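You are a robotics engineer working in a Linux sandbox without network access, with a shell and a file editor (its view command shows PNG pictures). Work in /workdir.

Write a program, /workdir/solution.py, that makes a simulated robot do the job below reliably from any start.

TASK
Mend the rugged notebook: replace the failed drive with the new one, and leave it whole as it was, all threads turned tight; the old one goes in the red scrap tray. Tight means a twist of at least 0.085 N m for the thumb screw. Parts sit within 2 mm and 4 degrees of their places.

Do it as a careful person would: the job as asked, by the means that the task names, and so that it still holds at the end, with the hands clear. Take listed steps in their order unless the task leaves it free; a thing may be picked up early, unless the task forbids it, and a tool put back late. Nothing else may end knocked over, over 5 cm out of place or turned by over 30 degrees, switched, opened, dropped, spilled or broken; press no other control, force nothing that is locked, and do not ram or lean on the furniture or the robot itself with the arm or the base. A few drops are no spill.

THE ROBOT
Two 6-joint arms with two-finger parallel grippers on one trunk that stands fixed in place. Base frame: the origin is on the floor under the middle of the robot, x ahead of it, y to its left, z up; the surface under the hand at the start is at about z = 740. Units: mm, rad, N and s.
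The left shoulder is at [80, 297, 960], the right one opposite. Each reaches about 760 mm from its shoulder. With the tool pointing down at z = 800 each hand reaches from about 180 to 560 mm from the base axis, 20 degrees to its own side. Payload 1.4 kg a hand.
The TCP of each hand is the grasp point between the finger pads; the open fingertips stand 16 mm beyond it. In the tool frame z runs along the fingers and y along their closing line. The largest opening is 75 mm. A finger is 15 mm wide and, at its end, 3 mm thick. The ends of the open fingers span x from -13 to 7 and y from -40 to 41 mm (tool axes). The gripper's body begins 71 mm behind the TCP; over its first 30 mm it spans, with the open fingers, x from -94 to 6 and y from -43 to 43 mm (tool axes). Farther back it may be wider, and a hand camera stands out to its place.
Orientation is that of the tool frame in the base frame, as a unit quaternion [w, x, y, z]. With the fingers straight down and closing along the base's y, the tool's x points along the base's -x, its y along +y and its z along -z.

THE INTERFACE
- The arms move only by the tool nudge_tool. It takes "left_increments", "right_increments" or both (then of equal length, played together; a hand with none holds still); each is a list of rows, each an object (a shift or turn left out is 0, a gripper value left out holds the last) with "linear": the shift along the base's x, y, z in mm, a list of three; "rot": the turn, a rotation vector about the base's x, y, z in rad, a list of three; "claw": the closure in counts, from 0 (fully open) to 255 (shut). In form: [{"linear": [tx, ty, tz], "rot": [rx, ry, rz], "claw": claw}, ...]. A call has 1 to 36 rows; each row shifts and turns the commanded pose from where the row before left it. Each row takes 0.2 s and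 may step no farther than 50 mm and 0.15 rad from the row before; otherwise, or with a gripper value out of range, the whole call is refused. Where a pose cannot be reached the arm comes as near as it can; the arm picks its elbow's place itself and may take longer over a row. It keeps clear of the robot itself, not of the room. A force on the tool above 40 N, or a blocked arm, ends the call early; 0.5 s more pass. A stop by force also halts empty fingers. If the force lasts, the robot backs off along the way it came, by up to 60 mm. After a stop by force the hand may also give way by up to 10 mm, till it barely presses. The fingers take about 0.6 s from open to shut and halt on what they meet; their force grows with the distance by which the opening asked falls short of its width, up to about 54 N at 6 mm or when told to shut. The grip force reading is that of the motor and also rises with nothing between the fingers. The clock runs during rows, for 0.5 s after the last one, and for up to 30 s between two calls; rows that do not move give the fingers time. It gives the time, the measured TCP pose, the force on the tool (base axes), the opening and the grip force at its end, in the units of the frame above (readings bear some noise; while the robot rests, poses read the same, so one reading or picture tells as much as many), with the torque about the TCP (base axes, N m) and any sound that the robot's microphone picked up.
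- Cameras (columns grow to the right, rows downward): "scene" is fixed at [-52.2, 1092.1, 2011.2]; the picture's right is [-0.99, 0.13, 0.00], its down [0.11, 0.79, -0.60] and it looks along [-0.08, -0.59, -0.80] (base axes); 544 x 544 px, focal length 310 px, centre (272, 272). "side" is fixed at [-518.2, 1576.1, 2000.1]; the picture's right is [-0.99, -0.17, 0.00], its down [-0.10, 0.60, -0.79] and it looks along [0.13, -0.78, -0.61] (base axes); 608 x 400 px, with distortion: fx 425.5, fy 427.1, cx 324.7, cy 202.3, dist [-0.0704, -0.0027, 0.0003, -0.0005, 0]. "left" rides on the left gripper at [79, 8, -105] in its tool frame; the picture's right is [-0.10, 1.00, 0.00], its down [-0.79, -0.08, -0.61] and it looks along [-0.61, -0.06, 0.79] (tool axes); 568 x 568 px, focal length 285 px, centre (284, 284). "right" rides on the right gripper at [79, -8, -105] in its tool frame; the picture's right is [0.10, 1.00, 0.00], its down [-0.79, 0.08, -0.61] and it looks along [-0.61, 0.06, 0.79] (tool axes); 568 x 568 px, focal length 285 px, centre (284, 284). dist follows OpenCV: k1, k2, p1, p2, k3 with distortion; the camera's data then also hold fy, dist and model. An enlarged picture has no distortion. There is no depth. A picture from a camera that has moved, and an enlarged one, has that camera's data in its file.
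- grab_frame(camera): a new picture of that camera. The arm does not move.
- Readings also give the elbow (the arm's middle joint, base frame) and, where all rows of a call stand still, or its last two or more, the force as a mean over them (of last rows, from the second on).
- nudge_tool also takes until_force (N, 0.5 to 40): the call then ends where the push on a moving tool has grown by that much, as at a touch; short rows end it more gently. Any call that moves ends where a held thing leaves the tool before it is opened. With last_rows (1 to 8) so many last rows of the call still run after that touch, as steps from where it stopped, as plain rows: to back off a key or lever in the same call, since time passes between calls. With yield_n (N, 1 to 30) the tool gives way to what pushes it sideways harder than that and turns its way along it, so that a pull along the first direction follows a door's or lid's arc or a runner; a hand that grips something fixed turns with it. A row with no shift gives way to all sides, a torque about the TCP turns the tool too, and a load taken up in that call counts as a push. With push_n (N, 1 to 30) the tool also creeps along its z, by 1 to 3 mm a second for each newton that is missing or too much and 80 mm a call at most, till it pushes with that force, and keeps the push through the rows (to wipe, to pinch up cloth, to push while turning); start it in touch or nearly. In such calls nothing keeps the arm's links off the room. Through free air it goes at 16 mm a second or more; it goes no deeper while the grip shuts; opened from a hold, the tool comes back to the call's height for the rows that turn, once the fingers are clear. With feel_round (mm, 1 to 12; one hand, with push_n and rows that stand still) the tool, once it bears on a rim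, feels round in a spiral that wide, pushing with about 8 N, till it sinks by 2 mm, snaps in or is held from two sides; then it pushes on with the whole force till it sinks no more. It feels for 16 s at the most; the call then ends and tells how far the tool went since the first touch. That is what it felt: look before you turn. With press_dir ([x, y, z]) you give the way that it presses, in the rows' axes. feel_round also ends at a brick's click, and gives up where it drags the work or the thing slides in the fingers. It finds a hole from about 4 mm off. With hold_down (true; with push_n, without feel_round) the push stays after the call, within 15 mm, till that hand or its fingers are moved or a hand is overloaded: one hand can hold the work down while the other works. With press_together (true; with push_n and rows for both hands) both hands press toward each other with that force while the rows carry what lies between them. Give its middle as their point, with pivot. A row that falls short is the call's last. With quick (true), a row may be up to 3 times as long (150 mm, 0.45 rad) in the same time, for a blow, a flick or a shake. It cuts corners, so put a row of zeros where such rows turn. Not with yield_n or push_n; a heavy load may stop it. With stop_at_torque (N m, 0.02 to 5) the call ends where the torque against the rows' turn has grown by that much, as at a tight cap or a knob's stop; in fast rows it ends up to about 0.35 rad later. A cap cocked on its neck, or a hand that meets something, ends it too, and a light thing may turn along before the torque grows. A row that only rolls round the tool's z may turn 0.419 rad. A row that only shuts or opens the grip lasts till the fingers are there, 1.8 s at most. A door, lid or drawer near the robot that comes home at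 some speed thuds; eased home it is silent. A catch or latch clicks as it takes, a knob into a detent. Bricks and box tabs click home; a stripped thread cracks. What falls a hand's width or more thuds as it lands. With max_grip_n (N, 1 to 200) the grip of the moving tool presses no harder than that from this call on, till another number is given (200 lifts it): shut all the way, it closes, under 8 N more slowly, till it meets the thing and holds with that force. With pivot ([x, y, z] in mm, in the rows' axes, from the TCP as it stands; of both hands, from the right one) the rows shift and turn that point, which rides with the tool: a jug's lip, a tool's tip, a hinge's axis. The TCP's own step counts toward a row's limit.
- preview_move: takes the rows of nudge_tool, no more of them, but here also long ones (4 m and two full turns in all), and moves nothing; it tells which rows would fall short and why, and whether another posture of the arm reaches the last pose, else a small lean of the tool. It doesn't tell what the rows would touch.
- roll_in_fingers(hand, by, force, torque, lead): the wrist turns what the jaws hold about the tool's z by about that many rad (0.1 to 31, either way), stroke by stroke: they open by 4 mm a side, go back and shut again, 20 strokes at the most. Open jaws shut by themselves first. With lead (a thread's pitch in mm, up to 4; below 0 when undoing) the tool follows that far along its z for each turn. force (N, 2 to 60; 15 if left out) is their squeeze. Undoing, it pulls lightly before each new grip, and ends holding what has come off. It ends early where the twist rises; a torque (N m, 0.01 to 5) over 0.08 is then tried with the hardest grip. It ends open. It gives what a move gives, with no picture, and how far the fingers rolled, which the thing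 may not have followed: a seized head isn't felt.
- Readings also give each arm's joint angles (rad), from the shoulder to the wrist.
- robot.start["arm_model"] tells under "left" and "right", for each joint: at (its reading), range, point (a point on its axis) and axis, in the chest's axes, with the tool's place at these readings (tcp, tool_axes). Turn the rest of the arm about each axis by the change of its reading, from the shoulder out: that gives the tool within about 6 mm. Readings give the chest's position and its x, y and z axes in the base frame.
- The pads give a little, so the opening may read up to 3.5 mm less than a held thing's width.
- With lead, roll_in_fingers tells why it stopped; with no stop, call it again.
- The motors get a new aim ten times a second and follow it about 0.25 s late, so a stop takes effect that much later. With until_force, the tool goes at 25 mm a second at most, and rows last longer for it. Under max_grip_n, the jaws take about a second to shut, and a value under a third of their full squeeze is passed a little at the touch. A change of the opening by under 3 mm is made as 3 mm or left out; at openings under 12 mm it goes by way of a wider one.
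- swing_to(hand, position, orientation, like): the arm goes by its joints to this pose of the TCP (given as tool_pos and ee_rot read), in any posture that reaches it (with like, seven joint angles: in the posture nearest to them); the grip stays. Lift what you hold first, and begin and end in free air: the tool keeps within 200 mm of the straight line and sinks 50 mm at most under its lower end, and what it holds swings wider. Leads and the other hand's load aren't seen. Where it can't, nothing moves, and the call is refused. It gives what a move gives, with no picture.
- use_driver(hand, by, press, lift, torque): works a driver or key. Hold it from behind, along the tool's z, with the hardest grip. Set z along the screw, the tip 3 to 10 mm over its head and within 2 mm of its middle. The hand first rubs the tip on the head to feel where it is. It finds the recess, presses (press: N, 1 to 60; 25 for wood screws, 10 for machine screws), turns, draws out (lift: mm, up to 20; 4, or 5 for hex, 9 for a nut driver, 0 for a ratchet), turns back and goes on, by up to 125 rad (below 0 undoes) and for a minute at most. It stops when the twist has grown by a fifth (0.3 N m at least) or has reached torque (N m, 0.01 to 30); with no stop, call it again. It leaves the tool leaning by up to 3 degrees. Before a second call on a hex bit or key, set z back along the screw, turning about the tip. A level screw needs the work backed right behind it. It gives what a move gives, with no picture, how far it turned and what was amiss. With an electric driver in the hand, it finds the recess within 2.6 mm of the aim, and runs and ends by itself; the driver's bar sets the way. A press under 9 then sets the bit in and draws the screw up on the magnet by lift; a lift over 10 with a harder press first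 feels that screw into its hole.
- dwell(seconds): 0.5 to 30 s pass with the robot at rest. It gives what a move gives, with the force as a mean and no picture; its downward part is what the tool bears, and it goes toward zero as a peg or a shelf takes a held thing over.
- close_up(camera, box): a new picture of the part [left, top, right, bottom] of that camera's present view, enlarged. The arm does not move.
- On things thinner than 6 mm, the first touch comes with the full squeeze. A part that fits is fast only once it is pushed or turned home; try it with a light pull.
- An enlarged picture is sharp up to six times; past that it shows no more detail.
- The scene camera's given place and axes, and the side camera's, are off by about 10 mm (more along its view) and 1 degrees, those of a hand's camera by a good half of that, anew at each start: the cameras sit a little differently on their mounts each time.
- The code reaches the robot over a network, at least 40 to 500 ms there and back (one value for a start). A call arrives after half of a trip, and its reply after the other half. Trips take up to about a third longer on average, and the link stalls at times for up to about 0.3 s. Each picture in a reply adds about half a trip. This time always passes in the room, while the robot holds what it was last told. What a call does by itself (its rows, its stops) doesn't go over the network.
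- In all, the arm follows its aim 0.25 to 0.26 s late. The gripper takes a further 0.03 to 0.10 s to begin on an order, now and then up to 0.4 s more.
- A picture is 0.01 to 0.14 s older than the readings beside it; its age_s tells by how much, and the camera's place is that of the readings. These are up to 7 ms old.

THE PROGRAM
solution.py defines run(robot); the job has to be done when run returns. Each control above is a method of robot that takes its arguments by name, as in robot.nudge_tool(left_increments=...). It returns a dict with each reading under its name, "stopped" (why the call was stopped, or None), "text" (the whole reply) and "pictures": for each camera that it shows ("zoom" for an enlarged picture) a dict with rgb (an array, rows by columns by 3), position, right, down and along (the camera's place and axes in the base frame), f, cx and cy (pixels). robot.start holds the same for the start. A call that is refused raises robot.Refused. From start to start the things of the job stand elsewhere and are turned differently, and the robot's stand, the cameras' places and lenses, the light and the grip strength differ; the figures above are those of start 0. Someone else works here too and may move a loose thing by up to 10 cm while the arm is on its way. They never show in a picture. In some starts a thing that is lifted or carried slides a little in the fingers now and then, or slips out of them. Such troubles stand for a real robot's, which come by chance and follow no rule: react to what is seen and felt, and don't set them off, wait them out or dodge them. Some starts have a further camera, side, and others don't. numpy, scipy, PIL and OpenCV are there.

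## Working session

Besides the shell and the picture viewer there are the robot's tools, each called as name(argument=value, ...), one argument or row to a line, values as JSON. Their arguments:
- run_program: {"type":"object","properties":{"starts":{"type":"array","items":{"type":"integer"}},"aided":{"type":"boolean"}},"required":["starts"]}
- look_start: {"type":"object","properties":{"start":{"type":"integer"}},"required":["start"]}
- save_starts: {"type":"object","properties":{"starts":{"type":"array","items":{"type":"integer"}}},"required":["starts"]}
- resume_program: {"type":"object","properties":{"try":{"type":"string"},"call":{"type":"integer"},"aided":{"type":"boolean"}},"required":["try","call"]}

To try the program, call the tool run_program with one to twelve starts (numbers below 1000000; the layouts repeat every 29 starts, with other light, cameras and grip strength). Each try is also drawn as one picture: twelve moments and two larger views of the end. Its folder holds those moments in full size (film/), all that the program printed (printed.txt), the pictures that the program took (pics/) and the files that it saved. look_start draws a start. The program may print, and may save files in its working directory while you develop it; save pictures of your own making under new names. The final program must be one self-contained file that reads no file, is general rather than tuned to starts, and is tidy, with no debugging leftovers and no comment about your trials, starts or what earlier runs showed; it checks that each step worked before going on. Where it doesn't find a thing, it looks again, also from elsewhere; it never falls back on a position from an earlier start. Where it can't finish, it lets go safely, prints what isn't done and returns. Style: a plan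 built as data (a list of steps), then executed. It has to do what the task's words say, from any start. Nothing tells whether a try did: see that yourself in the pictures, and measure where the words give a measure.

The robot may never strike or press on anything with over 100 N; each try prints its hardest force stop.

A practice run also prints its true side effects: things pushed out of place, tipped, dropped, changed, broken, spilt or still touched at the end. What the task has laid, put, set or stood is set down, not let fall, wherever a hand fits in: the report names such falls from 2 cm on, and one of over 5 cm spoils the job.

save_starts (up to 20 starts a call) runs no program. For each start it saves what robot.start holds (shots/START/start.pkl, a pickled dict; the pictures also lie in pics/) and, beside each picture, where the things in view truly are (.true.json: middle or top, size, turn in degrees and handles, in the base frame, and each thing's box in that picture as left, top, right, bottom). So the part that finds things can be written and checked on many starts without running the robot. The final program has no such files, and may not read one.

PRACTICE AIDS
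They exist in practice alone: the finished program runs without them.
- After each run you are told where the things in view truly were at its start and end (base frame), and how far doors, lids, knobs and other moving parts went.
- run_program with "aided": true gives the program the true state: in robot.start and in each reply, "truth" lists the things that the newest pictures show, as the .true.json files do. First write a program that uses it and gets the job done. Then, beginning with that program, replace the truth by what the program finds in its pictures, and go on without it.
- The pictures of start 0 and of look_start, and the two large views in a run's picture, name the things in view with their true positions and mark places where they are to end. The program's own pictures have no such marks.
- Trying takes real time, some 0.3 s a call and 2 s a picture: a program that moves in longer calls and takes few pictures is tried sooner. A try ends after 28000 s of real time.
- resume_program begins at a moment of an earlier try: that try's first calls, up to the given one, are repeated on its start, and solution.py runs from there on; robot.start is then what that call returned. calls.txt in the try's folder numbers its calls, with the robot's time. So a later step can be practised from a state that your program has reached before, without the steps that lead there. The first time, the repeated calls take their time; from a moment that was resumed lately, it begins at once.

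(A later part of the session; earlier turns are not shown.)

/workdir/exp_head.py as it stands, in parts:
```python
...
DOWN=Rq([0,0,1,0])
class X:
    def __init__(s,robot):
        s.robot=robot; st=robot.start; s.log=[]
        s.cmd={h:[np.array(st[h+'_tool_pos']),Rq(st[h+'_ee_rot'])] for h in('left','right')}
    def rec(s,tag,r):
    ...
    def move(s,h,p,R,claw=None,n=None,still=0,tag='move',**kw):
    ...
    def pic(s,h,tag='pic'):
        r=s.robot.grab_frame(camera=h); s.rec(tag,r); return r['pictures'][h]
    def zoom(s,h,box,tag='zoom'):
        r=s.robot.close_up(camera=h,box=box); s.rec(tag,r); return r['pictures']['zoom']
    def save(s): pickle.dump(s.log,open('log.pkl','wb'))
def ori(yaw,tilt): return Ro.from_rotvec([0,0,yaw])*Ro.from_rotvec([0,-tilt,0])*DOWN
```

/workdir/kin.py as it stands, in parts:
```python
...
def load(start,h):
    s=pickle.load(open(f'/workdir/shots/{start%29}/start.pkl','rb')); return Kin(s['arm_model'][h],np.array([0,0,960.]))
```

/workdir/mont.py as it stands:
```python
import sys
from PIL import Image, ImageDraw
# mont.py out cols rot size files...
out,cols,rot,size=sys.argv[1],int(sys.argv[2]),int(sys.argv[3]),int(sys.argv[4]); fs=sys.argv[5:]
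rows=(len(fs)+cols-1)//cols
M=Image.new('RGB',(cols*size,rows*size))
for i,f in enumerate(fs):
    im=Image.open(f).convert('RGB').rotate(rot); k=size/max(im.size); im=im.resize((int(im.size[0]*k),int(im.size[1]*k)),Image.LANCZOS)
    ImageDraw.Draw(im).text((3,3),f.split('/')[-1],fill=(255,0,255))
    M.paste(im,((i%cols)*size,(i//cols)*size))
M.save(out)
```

View /tmp/a.png

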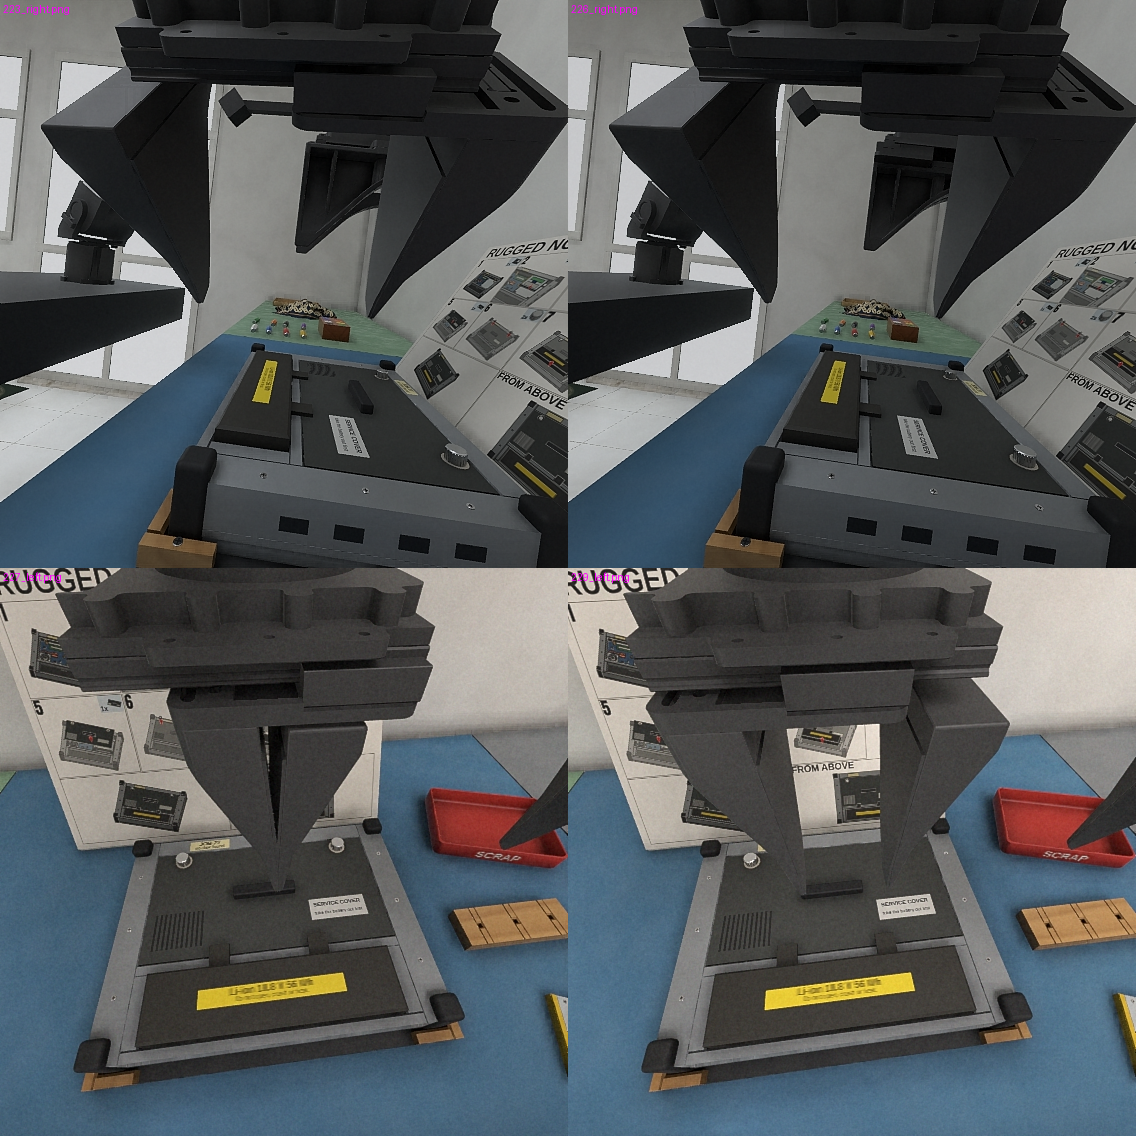

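```bash
cd /workdir; cat > e.py <<'E'
def run(robot):
    x=X(robot)
    x.move('right',[250,-250,1000],DOWN)
    x.move('left',[380,120,930],ori(0,0),claw=255)
    x.move('right',[380,-50,960],ori(1.57,1.2))
    c=x.pic('right')
    def zp(p,size):
        d=np.array(p)-c['position']; z=d@c['along']
        u=c['cx']+c['f']*(d@c['right'])/z; v=c['cy']+c['f']*(d@c['down'])/z
        w=max(c['f']*size/z/2,40)
        x.zoom('right',[int(u-w),int(v-w),int(u+w),int(v+w)])
    zp([380,120,930],90)
    zp([380,120,990],250)
    x.move('left',[380,120,930],ori(-1.57,0),claw=255)
    c=x.pic('right')
    zp([380,120,930],90)
    x.move('left',[380,120,930],ori(-1.57,0),claw=210,still=4)
    zp([380,120,930],90)
    x.move('right',[250,-250,1000],DOWN)
    # views of the notebook for measuring
    for P,R in (([400,165,900],ori(0,0)),([470,165,880],ori(0,0)),([430,40,880],ori(-1.57,0)),([430,120,900],ori(-1.57,0)),([400,280,880],ori(1.4,0)),([400,200,900],ori(1.4,0)),([380,-100,860],ori(-1,0.3)),([330,420,900],ori(0,0))):
        x.move('left',P,R,claw=0)
        x.pic('left')
        for b in ([0,0,284,284],[284,0,568,284],[142,100,426,384]): x.zoom('left',b)
    x.save()
E
cat exp_head.py e.py > solution.py
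```

```text
(no output)
```

run_program(
  starts=[1],
)

```text
start 1: the program ran to its end; ended at 53 s after 52 calls; force stops 0; side effects: none; picture: runs/006_start1/film.png
truly, at the start (base frame, mm): service cover middle [461.0, 165.0, 789.0], turned -90.0 degrees; drive middle [290.0, -130.0, 750.0], turned -110.0 degrees; clip-in battery middle [373.0, 165.0, 782.0], turned -90.0 degrees; thumb screw middle [511.0, 253.0, 786.0], turned -90.0 degrees; thumb screw middle [511.0, 77.0, 786.0], turned -90.0 degrees; red scrap tray top [548.0, -148.0, 744.0], turned -107.0 degrees; rugged notebook middle [435.0, 165.0, 771.0], turned -90.0 degrees; screw block middle [410.0, -100.0, 748.0], turned -90.0 degrees; steel thumb nut middle [281.0, -365.0, 757.0], turned 90.0 degrees; cooler clip middle [329.0, -365.0, 762.0], turned -90.0 degrees; red scrap tray middle [548.0, -148.0, 752.0], turned -107.0 degrees; notebook leaflet middle [678.0, 206.0, 873.0], turned -90.0 degrees; cooler clip middle [329.0, -410.0, 762.0], turned -90.0 degrees
truly, at the end (base frame, mm): service cover middle [461.0, 165.0, 789.0], turned -90.0 degrees; drive middle [290.0, -130.0, 750.0], turned -110.0 degrees; clip-in battery middle [373.0, 165.0, 782.0], turned -90.0 degrees; thumb screw middle [511.0, 253.0, 786.0], turned -90.0 degrees; thumb screw middle [511.0, 77.0, 786.0], turned -90.0 degrees; red scrap tray top [548.0, -148.0, 744.0], turned -107.0 degrees; steel thumb nut middle [281.0, -365.0, 757.0], turned 90.0 degrees; cooler clip middle [329.0, -365.0, 762.0], turned -90.0 degrees; steel thumb nut middle [281.0, -411.0, 757.0], turned 90.0 degrees; cooler clip middle [329.0, -410.0, 762.0], turned -90.0 degrees; rugged notebook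 middle [435.0, 165.0, 771.0], turned -90.0 degrees; blue precision screwdriver middle [322.0, 695.0, 747.0], turned 4.0 degrees; red precision screwdriver middle [372.0, 695.0, 747.0], turned 4.0 degrees; white precision screwdriver middle [280.0, 695.0, 747.0], turned -178.0 degrees; parts block middle [305.0, -435.0, 746.0], turned -90.0 degrees; yellow precision screwdriver middle [421.0, 695.0, 747.0], turned 2.0 degrees
```

```bash
cd /workdir/runs/006_start1/pics; ls *.png | tr '\n' ' '; F=($(ls *zoom.png | head -4)); python3 /workdir/mont.py /tmp/a.png 2 180 500 ${F[@]}; python3 /workdir/mont.py /tmp/b.png 4 180 400 $(ls *left.png | tail -8)
```

```text
000_left.png 000_right.png 000_scene.png 000_side.png 005_right.png 006_zoom.png 007_zoom.png 009_right.png 010_zoom.png 013_zoom.png 017_left.png 018_zoom.png 019_zoom.png 020_zoom.png 022_left.png 023_zoom.png 024_zoom.png 025_zoom.png 028_left.png 029_zoom.png 030_zoom.png 031_zoom.png 033_left.png 034_zoom.png 035_zoom.png 036_zoom.png 039_left.png 040_zoom.png 041_zoom.png 042_zoom.png 044_left.png 045_zoom.png 046_zoom.png 047_zoom.png 050_left.png 051_zoom.png 052_zoom.png 053_zoom.png 056_left.png 057_zoom.png 058_zoom.png 059_zoom.png 
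```

View /tmp/a.png

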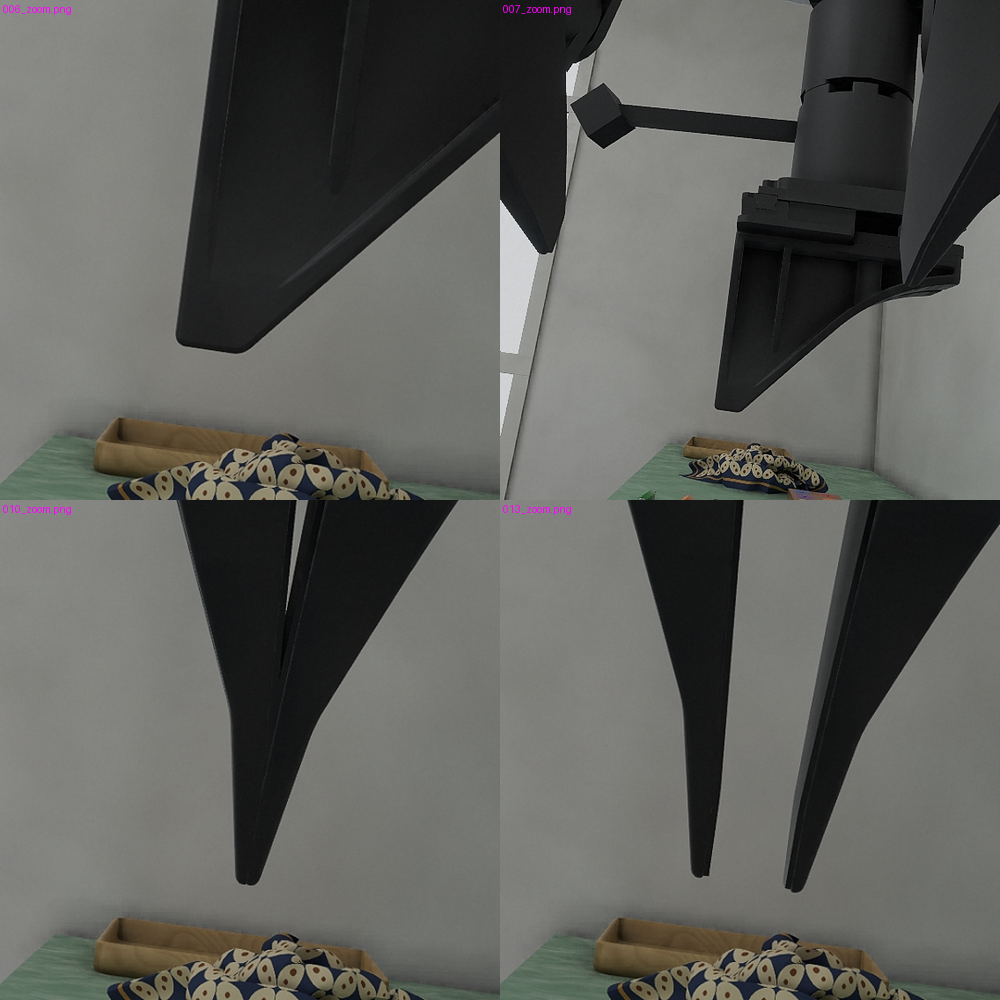

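View /tmp/b.png

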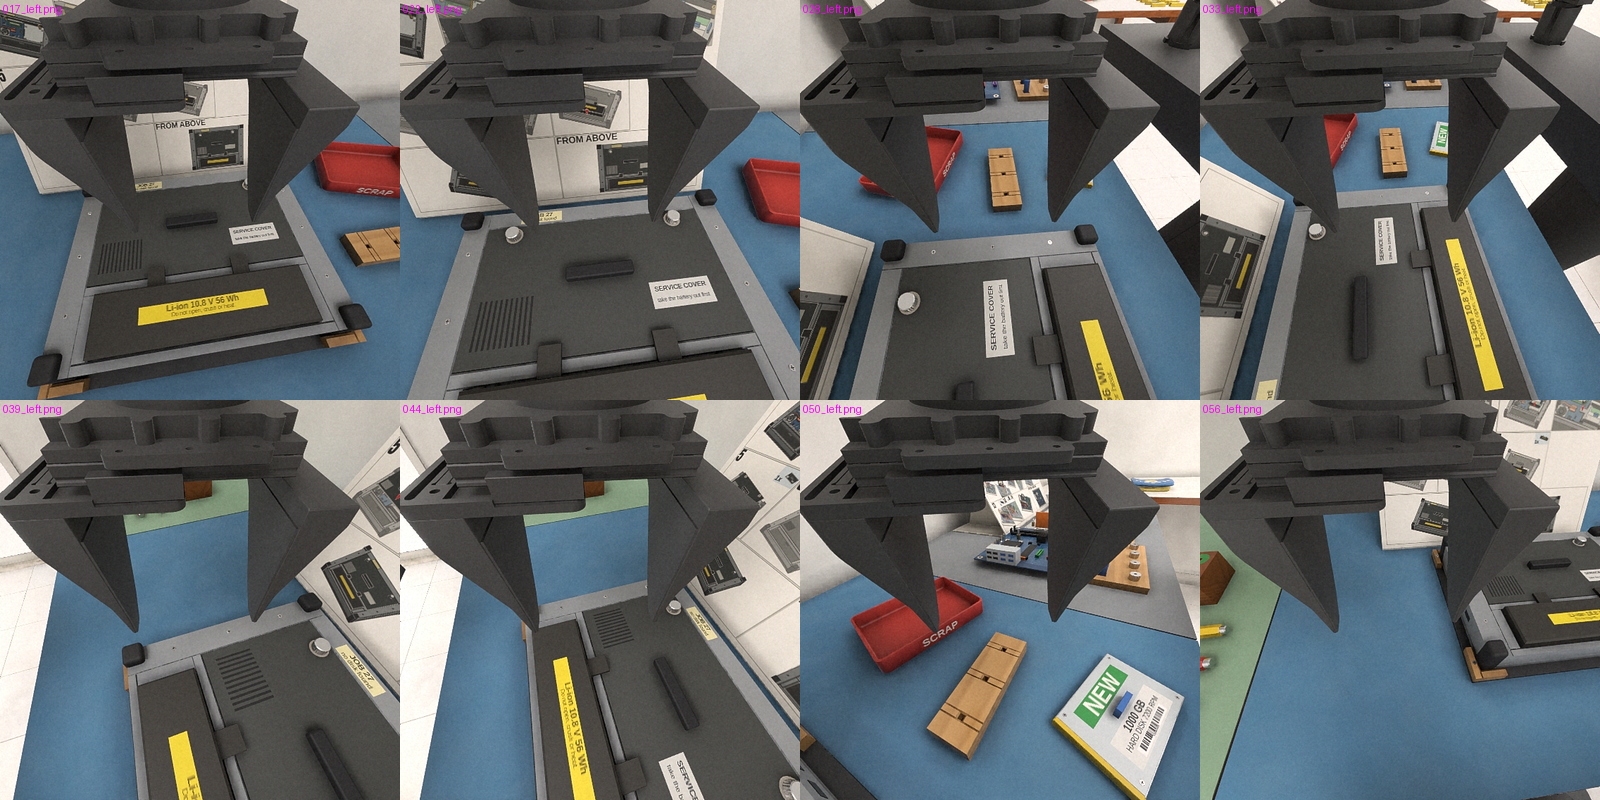

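```bash
mkdir -p /workdir/src; cd /workdir
cat > src/geom.py <<'E'
# ---------------------------------------------------------------- poses (4 x 4 matrices, mm)

def pose(position=(0, 0, 0), rotvec=(0, 0, 0)):
    T = np.eye(4)
    T[:3, :3] = cv2.Rodrigues(np.array(rotvec, float))[0]
    T[:3, 3] = position
    return T


def rotvec(T):
    return Rotation.from_matrix(T[:3, :3]).as_rotvec()


def apply(T, points):
    return np.asarray(points, float) @ T[:3, :3].T + T[:3, 3]


def gap(A, B):
    """Shift and turn, in the base's axes, that lead from pose B to pose A."""
    return np.r_[A[:3, 3] - B[:3, 3], rotvec(A @ B.T * np.diag([1, 1, 1, 0]).any(0) if False else A[:3, :3] @ B[:3, :3].T)]


def moved(T, step):
    """Pose T shifted and turned about its own origin, in the base's axes."""
    step = np.r_[step, np.zeros(6 - len(step))]
    return pose(T[:3, 3] + step[:3], step[3:]) @ pose(-T[:3, 3]) @ T
E
python3 - <<'E'
s=open('/workdir/src/geom.py').read()
s=s.replace("A @ B.T * np.diag([1, 1, 1, 0]).any(0) if False else ","")
open('/workdir/src/geom.py','w').write(s)
E
cat > src/head.py <<'E'
import cv2
import numpy as np
from numpy.linalg import inv, norm
from scipy.ndimage import map_coordinates
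from scipy.spatial.transform import Rotation

E
cat > src/vision.py <<'E'
# ---------------------------------------------------------------- seeing: models of boxes fitted to a picture's edges

class View:
    """A picture of a hand camera: its lens, its pixels, and what the gripper hides."""

    def __init__(self, picture):
        self.f, self.centre = picture["f"], np.array([picture["cx"], picture["cy"]]) - 0.5
        self.rgb = np.asarray(picture["rgb"], np.float32)
        self.size = np.array(self.rgb.shape[1::-1])
        self.light = np.log(cv2.GaussianBlur(self.rgb, (0, 0), 0.8) + 12).mean(2)
        self.hidden = np.zeros(self.light.shape, np.uint8)

    def pixels(self, points):
        return points[..., :2] / np.maximum(points[..., 2:], 1) * self.f + self.centre

    def rays(self, pixels):
        return np.concatenate([(pixels - self.centre) / self.f, np.ones_like(pixels[..., :1])], -1)

    def hide(self, points, margin=4):
        hull = cv2.convexHull(np.clip(self.pixels(points), -5000, 5000).astype(np.int32))
        cv2.fillConvexPoly(self.hidden, hull, 1)
        cv2.polylines(self.hidden, [hull], True, 1, 2 * margin)

    def shows(self, pixels, margin=4):
        inside = ((pixels > margin) & (pixels < self.size - 1 - margin)).all(-1)
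        at = np.clip(pixels, 0, self.size - 1).astype(int)
        return inside & (self.hidden[at[..., 1], at[..., 0]] == 0)

    def sample(self, image, pixels):
        return map_coordinates(image, [pixels[..., 1], pixels[..., 0]], order=1, mode="nearest")


def cast(rays, scene):
    """Depth and shade of what each ray from the camera meets first; scene: (boxes, pose in the camera) pairs."""
    depth, shade = np.full(len(rays), 1e5), np.full(len(rays), np.nan)
    for boxes, T in scene:
        origin, way = -T[:3, 3] @ T[:3, :3], 1 / (rays @ T[:3, :3] + 1e-9)
        for box in boxes:
            a, b = (box[0:6:2] - origin) * way, (box[1:6:2] - origin) * way
            enter = np.minimum(a, b)
            near = enter.max(1)
            hit = (near < np.maximum(a, b).min(1)) & (near > 0) & (near < depth)
            depth[hit] = near[hit]
            shade[hit] = box[6] * np.where(enter[hit, 2] == near[hit], 1, SIDE_SHADE)
    return depth, shade


def box_edges(boxes, spacing):
    """Points along the edges of the boxes that have sharp ones, with each edge's direction and box."""
    points, ways, owners = [], [], []
    for number, box in enumerate(boxes):
        span = box[:6].reshape(3, 2)
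        for axis in range(3 * int(box[7])):
            low, high = span[axis]
            if high - low < 3:
                continue
            count = max(int((high - low) / spacing), 2)
            one, two = (axis + 1) % 3, (axis + 2) % 3
            for u in span[one]:
                for v in span[two]:
                    line = np.empty((count, 3))
                    line[:, axis], line[:, one], line[:, two] = np.linspace(low, high, 2 * count + 1)[1::2], u, v
                    if span[2, 1] - span[2, 0] > 0.6 or line[0, 2] == span[2, 1]:
                        points.append(line)
                        ways.append(np.tile(np.eye(3)[axis], (count, 1)))
                        owners.append(np.full(count, number))
    return np.concatenate(points), np.concatenate(ways), np.concatenate(owners)


def normals(view, points, ways, T):
    at = apply(T, points)
    along = view.pixels(at + ways @ T[:3, :3].T * 0.1) - view.pixels(at)
    return along[:, ::-1] * [1, -1] / (norm(along, axis=1, keepdims=True) + 1e-9)


def visible_edges(view, boxes, T, others, spacing=3.0):
    """The edge points that the picture should show, turned so that their normals point to the lighter side."""
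    points, ways, owners = box_edges(boxes, spacing)
    at = apply(T, points)
    keep = (at[:, 2] > 20) & view.shows(view.pixels(at))
    points, ways, owners, at = points[keep], ways[keep], owners[keep], at[keep]
    pixels, across = view.pixels(at), normals(view, points, ways, T)
    offsets = np.array([-2.0, -0.1, 0.1, 2.0])[:, None, None]
    depth, shade = cast(view.rays(pixels + offsets * across).reshape(-1, 3), [(boxes, T)] + others)
    depth, shade = depth.reshape(4, -1), np.log(shade.reshape(4, -1))
    near, far = shade[2] - shade[1], shade[3] - shade[0]
    keep = (np.abs(depth[1:3].min(0) - at[:, 2]) < 0.7) & (np.abs(near) > 0.25) & (np.abs(far - near) < 0.6 * np.abs(near))
    return points[keep], ways[keep] * np.sign(near[keep, None]), owners[keep]


def edge_strength(view, pixels, across, steps):
    """The rise of the light across each edge point, at these steps along its normal."""
    spots = pixels[:, None] + steps[:, None] * across[:, None]
    along = across[:, None, ::-1] * [1, -1]
    rise = sum(view.sample(view.light, spots + 0.7 * across[:, None] + k * along)
               - view.sample(view.light, spots - 0.7 * across[:, None] + k * along) for k in (-1.5, 0, 1.5))
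    return rise / 3


def nearest_edges(view, pixels, across, reach):
    """How far each edge point lies from the picture's edge along its normal; nan where there is none."""
    steps = np.arange(-reach - 1, reach + 1.01, 0.5)
    rise = edge_strength(view, pixels, across, steps)
    before, peak, after = rise[:, :-2], rise[:, 1:-1], rise[:, 2:]
    merit = np.where((peak >= before) & (peak > after) & (peak > EDGE_RISE),
                     np.minimum(peak, 0.3) * np.exp(-0.5 * (steps[1:-1] / reach) ** 2), 0)
    best = np.arange(len(pixels)), merit.argmax(1)
    fraction = 0.25 * (before[best] - after[best]) / np.minimum(before[best] + after[best] - 2 * peak[best], -1e-9)
    return np.where(merit[best] > 0, steps[1:-1][best[1]] + fraction, np.nan)


def best_of(view, points, ways, poses):
    """The poses in the order of how well their edges meet those of the picture."""
    smooth = cv2.GaussianBlur(view.light, (0, 0), 1.3)
    slope = np.dstack([cv2.Sobel(smooth, cv2.CV_32F, 1, 0), cv2.Sobel(smooth, cv2.CV_32F, 0, 1)]) / 8
    slope /= norm(slope, axis=2, keepdims=True) + 0.025
    slope[view.hidden > 0] = 0
    slope[[0, -1]], slope[:, [0, -1]] = 0, 0
    thin = max(len(points) // 250, 1)
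    points, ways, scores = points[::thin], ways[::thin], []
    for T in poses:
        at = np.clip(np.round(view.pixels(apply(T, points))), 0, view.size - 1).astype(int)
        scores.append((np.maximum((slope[at[:, 1], at[:, 0]] * normals(view, points, ways, T)).sum(1), 0) ** 2).mean())
    return [poses[k] for k in np.argsort(scores)[::-1]]


def refine(view, points, ways, place, x, spread, reaches):
    """Fits the parameters x of a pose place(x), drawn toward zero by their spread, to the picture's edges."""
    for reach in reaches:
        T = place(x)
        pixels, across = view.pixels(apply(T, points)), normals(view, points, ways, T)
        miss = nearest_edges(view, pixels, across, reach)
        found = np.isfinite(miss) & view.shows(pixels, 2)
        slopes = np.stack([((view.pixels(apply(place(x + 1e-4 * unit), points)) - pixels) * across).sum(1) / 1e-4
                           for unit in np.eye(len(x))], 1)[found]
        miss, step = miss[found], np.zeros(len(x))
        for width in (reach, reach / 2, reach / 4):
            weight = 1 / (1 + ((miss - slopes @ step) / max(width, 0.5)) ** 2) ** 2 / PIXEL_DOUBT ** 2
            knowledge = slopes.T * weight @ slopes + np.eye(len(x))
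            step = np.linalg.solve(knowledge, slopes.T * weight @ miss - x)
        x = x + step
    met = int((np.abs(miss - slopes @ step) < 1).sum())
    return x, met, inv(knowledge) * np.outer(spread, spread)
E
cat > src/const0.py <<'E'
SIDE_SHADE = 0.6
EDGE_RISE = 0.05
PIXEL_DOUBT = 2.0
E
cat > dev.py <<'E'
import glob,json,pickle,os
from PIL import Image
for f in ['head','const0','geom','vision','model']: exec(open(f'/workdir/src/{f}.py').read())
np.set_printoptions(precision=2,suppress=True,linewidth=200)
def loadpic(fn):
    c=json.load(open(fn[:-4]+'.json')); c['rgb']=np.array(Image.open(fn).convert('RGB')); return c
def campose(c):
    T=np.eye(4); T[:3,:3]=Rotation.from_matrix(np.array([c['right'],c['down'],c['along']]).T).as_matrix(); T[:3,3]=c['position']; return T
def toolpose(r,h):
    q=r[h+'_ee_rot']; T=np.eye(4); T[:3,:3]=Rotation.from_quat([*q[1:],q[0]]).as_matrix(); T[:3,3]=r[h+'_tool_pos']; return T
def overlay(view,sets,k=2):
    im=cv2.resize(np.clip(255*(view.rgb/255)**0.7,0,255).astype(np.uint8),None,fx=k,fy=k,interpolation=cv2.INTER_CUBIC)
    im[cv2.resize(view.hidden,None,fx=k,fy=k)>0,2]//=2
    for pts,ways,T in sets:
        px=view.pixels(apply(T,pts)); m=nearest_edges(view,px,normals(view,pts,ways,T),2)
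        for p,e in zip(px,m):
            col=(255,0,0) if not np.isfinite(e) else (0,255,0) if abs(e)<.6 else (255,200,0)
            cv2.circle(im,tuple(np.round(((p+.5)*k-.5)*16).astype(int)),16,col,-1,cv2.LINE_AA,4)
    return im[::-1,::-1]
def ortho(view,T,z,x0,x1,y0,y1,k=4,grid=10):
    # T: part pose in camera. picture: up = +x, left = +y
    X,Y=np.meshgrid(np.arange(x1,x0,-1/k),np.arange(y1,y0,-1/k),indexing='ij')
    P=apply(T,np.dstack([X,Y,np.full_like(X,z)])); px=view.pixels(P).astype(np.float32)
    im=cv2.remap(np.clip(255*(view.rgb/255)**0.7,0,255).astype(np.uint8),px[...,0],px[...,1],cv2.INTER_CUBIC)
    ok=view.shows(px,1)&(P[...,2]>5)
    return im,ok,P[...,2]
def gridded(im,x0,x1,y0,y1,k,grid=10):
    im=im.copy()
    for x in range(int(np.ceil(x0/grid))*grid,x1,grid):
        r=int(round((x1-x)*k)); cv2.putText(im,str(x),(0,r+4),0,.35,(255,0,255))
        for y in range(int(np.ceil(y0/grid))*grid,y1,grid):
            c=int(round((y1-y)*k)); cv2.drawMarker(im,(c,r),(255,0,255),cv2.MARKER_CROSS,4,1)
    for y in range(int(np.ceil(y0/grid))*grid,y1,grid):
        if k*grid>=35 or y%(2*grid)==0: cv2.putText(im,str(y),(int((y1-y)*k)-10,10),0,.35,(255,0,255))
    return im
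def save(im,fn='/tmp/a.png'): Image.fromarray(np.ascontiguousarray(im)).save(fn)
E
cat > src/model.py <<'E'
def boxes(*rows):
    return np.array([(*r, 1)[:8] for r in rows], float)

def finger_points(side, opening):
    w = opening / 2
    return [np.array([(x, side * (w + y), z) for x, y, z in hull]) for hull in (
        [(7, 0, 17), (-7, 0, 17), (7, 3.5, 17), (-7, 3.5, 17), (7, 0, -15), (-34, 0, -15), (7, 8, -15), (-34, 8, -15)],
        [(7, 0, -15), (-34, 0, -15), (7, 8, -15), (-34, 8, -15), (7, 0, -62), (-94, 0, -62), (7, 30, -52), (-94, 30, -52), (7, 30, -75)])]

BODY = np.array([(x, y, z) for x in (8, -94) for y in (-60, 60) for z in (-56, -130)], float)
E
cat > an.py <<'E'
from dev import *
for h in ('left','right'):
    A=[]
    for i in range(29):
        s=pickle.load(open(f'shots/{i}/start.pkl','rb')); M=inv(toolpose(s,h))@campose(s['pictures'][h]); A.append(np.r_[M[:3,3],rotvec(M)*57.3])
    print(h,np.mean(A,0),np.std(A,0))
ims=[]
for i in range(0,29):
    s=pickle.load(open(f'shots/{i}/start.pkl','rb')); ims.append(cv2.resize(s['pictures']['left']['rgb'][::-1,::-1],(250,250),interpolation=cv2.INTER_AREA))
ims.append(ims[0])
save(np.vstack([np.hstack(ims[k*6:k*6+6]) for k in range(5)]))
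E
python3 an.py
```

```text
left [  79.67    8.01 -105.54  -28.43  -31.38   91.79] [0.16 0.18 0.19 0.07 0.08 0.08]
right [  78.33   -7.09 -103.79  -30.56  -27.73   81.13] [0.69 0.18 0.88 0.06 0.06 0.06]
```

View /tmp/a.png

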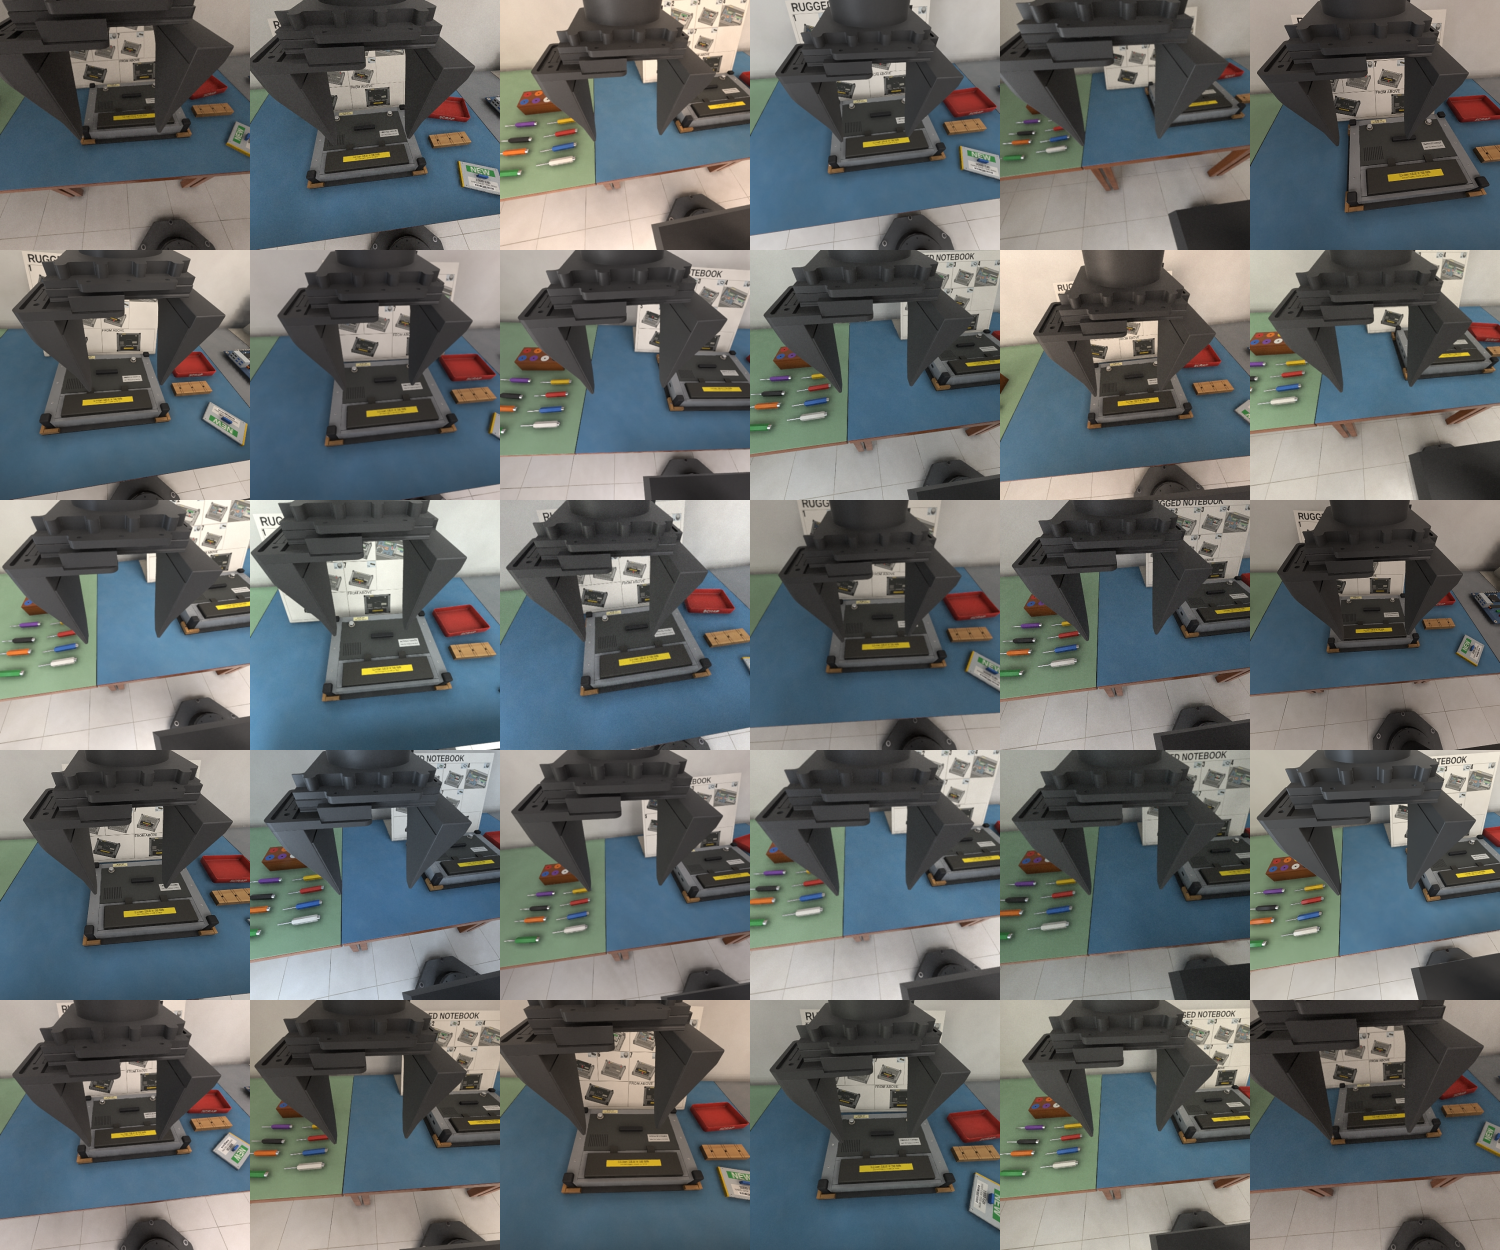

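```bash
cd /workdir; cat >> dev.py <<'E'
def hide_gripper(view,mount,opening,margin=5):
    C=inv(mount)
    for side in(1,-1):
        for h in finger_points(side,opening): view.hide(apply(C,h),margin)
    view.hide(apply(C,BODY),margin)
def fitcam(view,bx,T0,others=(),search=.12,spread=np.array([10,10,10,.05,.05,.05]),reaches=(8,5,3,2,2)):
    # T0: part pose in camera
    k=view.f/285
    if search:
        pts,ways,_=visible_edges(view,bx,T0,list(others))
        g=np.arange(-search,search+1e-6,.008)
        c=best_of(view,pts,ways,[pose(rotvec=(a,b,r))@T0 for a in g for b in g for r in np.arange(-search/2,search/2+.001,.03)])[:1]
    else: c=[T0]
    T=c[0]
    for rr in (reaches,(2,2)):
        pts,ways,own=visible_edges(view,bx,T,list(others),3/k); T1=T
        place=lambda x: pose(x[:3]*spread[:3],x[3:]*spread[3:])@T1
        x,met,cov=refine(view,pts,ways,place,np.zeros(6),spread,rr); T=place(x)
    return T,met,len(pts),(pts,ways,T)
E
cat > an.py <<'E'
from dev import *
bx=boxes((-109,109,-147,147,746,783,130,0),(-35,87,-118,118,783,785,60),(-98,-42,-105,105,768,796,50),(-300,300,-400,400,700,740,90,0))
NB=pose((435,165,0))
s=pickle.load(open(f'shots/1/start.pkl','rb')); M=inv(toolpose(s,'left'))@campose(s['pictures']['left'])
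ims=[];P={}
for n in ['017','022','028','033','039','044']:
    c=loadpic(f'runs/006_start1/pics/{n}_left.png'); v=View(c); hide_gripper(v,M,75,12)
    T,met,N,st=fitcam(v,bx,inv(campose(c))@NB)
    print(n,met,N,gap(NB@inv(T),campose(c))*[1,1,1,57,57,57]); ims.append(cv2.resize(overlay(v,[st])[300:],None,fx=.45,fy=.45,interpolation=cv2.INTER_AREA)); P[n]=T
save(np.vstack([np.hstack(ims[:3]),np.hstack(ims[3:])])); pickle.dump(P,open('/tmp/P.pkl','wb'))
E
time python3 an.py
```

```text
017 215 286 [13.31  2.38 -2.89  0.02  1.58 -1.32]
022 118 300 [ 17.74 -18.51   5.84   5.77   2.43  -0.92]
028 100 191 [16.79  0.17  1.23  0.93  3.24 -0.35]
033 165 256 [20.15 -7.03 -7.21  1.33  5.59 -1.02]
039 96 156 [14.41  1.63  2.18  0.57  3.31 -1.08]
044 132 208 [ 9.23 -0.72  3.19  0.92  1.05 -0.62]
real	0m4.013s
user	0m4.124s
sys	0m0.092s
```

View /tmp/a.png

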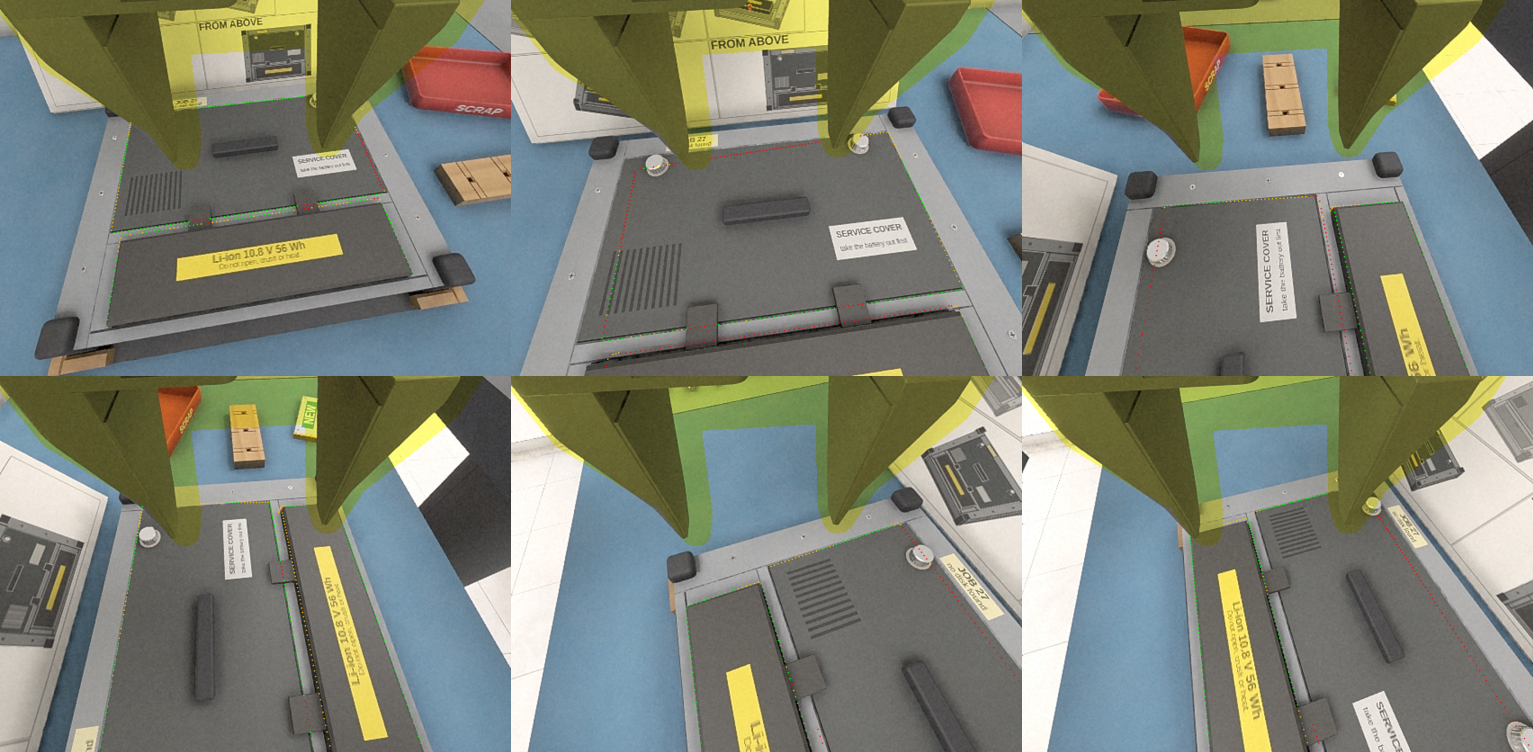

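```bash
cd /workdir; cat > an.py <<'E'
from dev import *
P=pickle.load(open('/tmp/P.pkl','rb'))
bx=boxes((-109,109,-147,147,746,783,130,0),(-35,87,-118,118,783,785,60),(-98,-42,-105,105,768,796,50,0),(-300,300,-400,400,700,740,90,0))
s=pickle.load(open(f'shots/1/start.pkl','rb')); M=inv(toolpose(s,'left'))@campose(s['pictures']['left'])
c=loadpic(f'runs/005_start1/pics/227_left.png'); v=View(c); hide_gripper(v,M,0,8)
T,met,N,st=fitcam(v,bx,inv(campose(c))@pose((435,165,0))); print(met,N,gap(pose((435,165,0))@inv(T),campose(c))*[1,1,1,57,57,57])
im,ok,_=ortho(v,T,785,-130,120,-170,170,4)
save(gridded(im,-130,120,-170,170,4))
E
time python3 an.py
```

```text
150 210 [23.42  4.66  8.82  0.88  3.7  -0.74]
real	0m1.833s
user	0m1.874s
sys	0m0.140s
```

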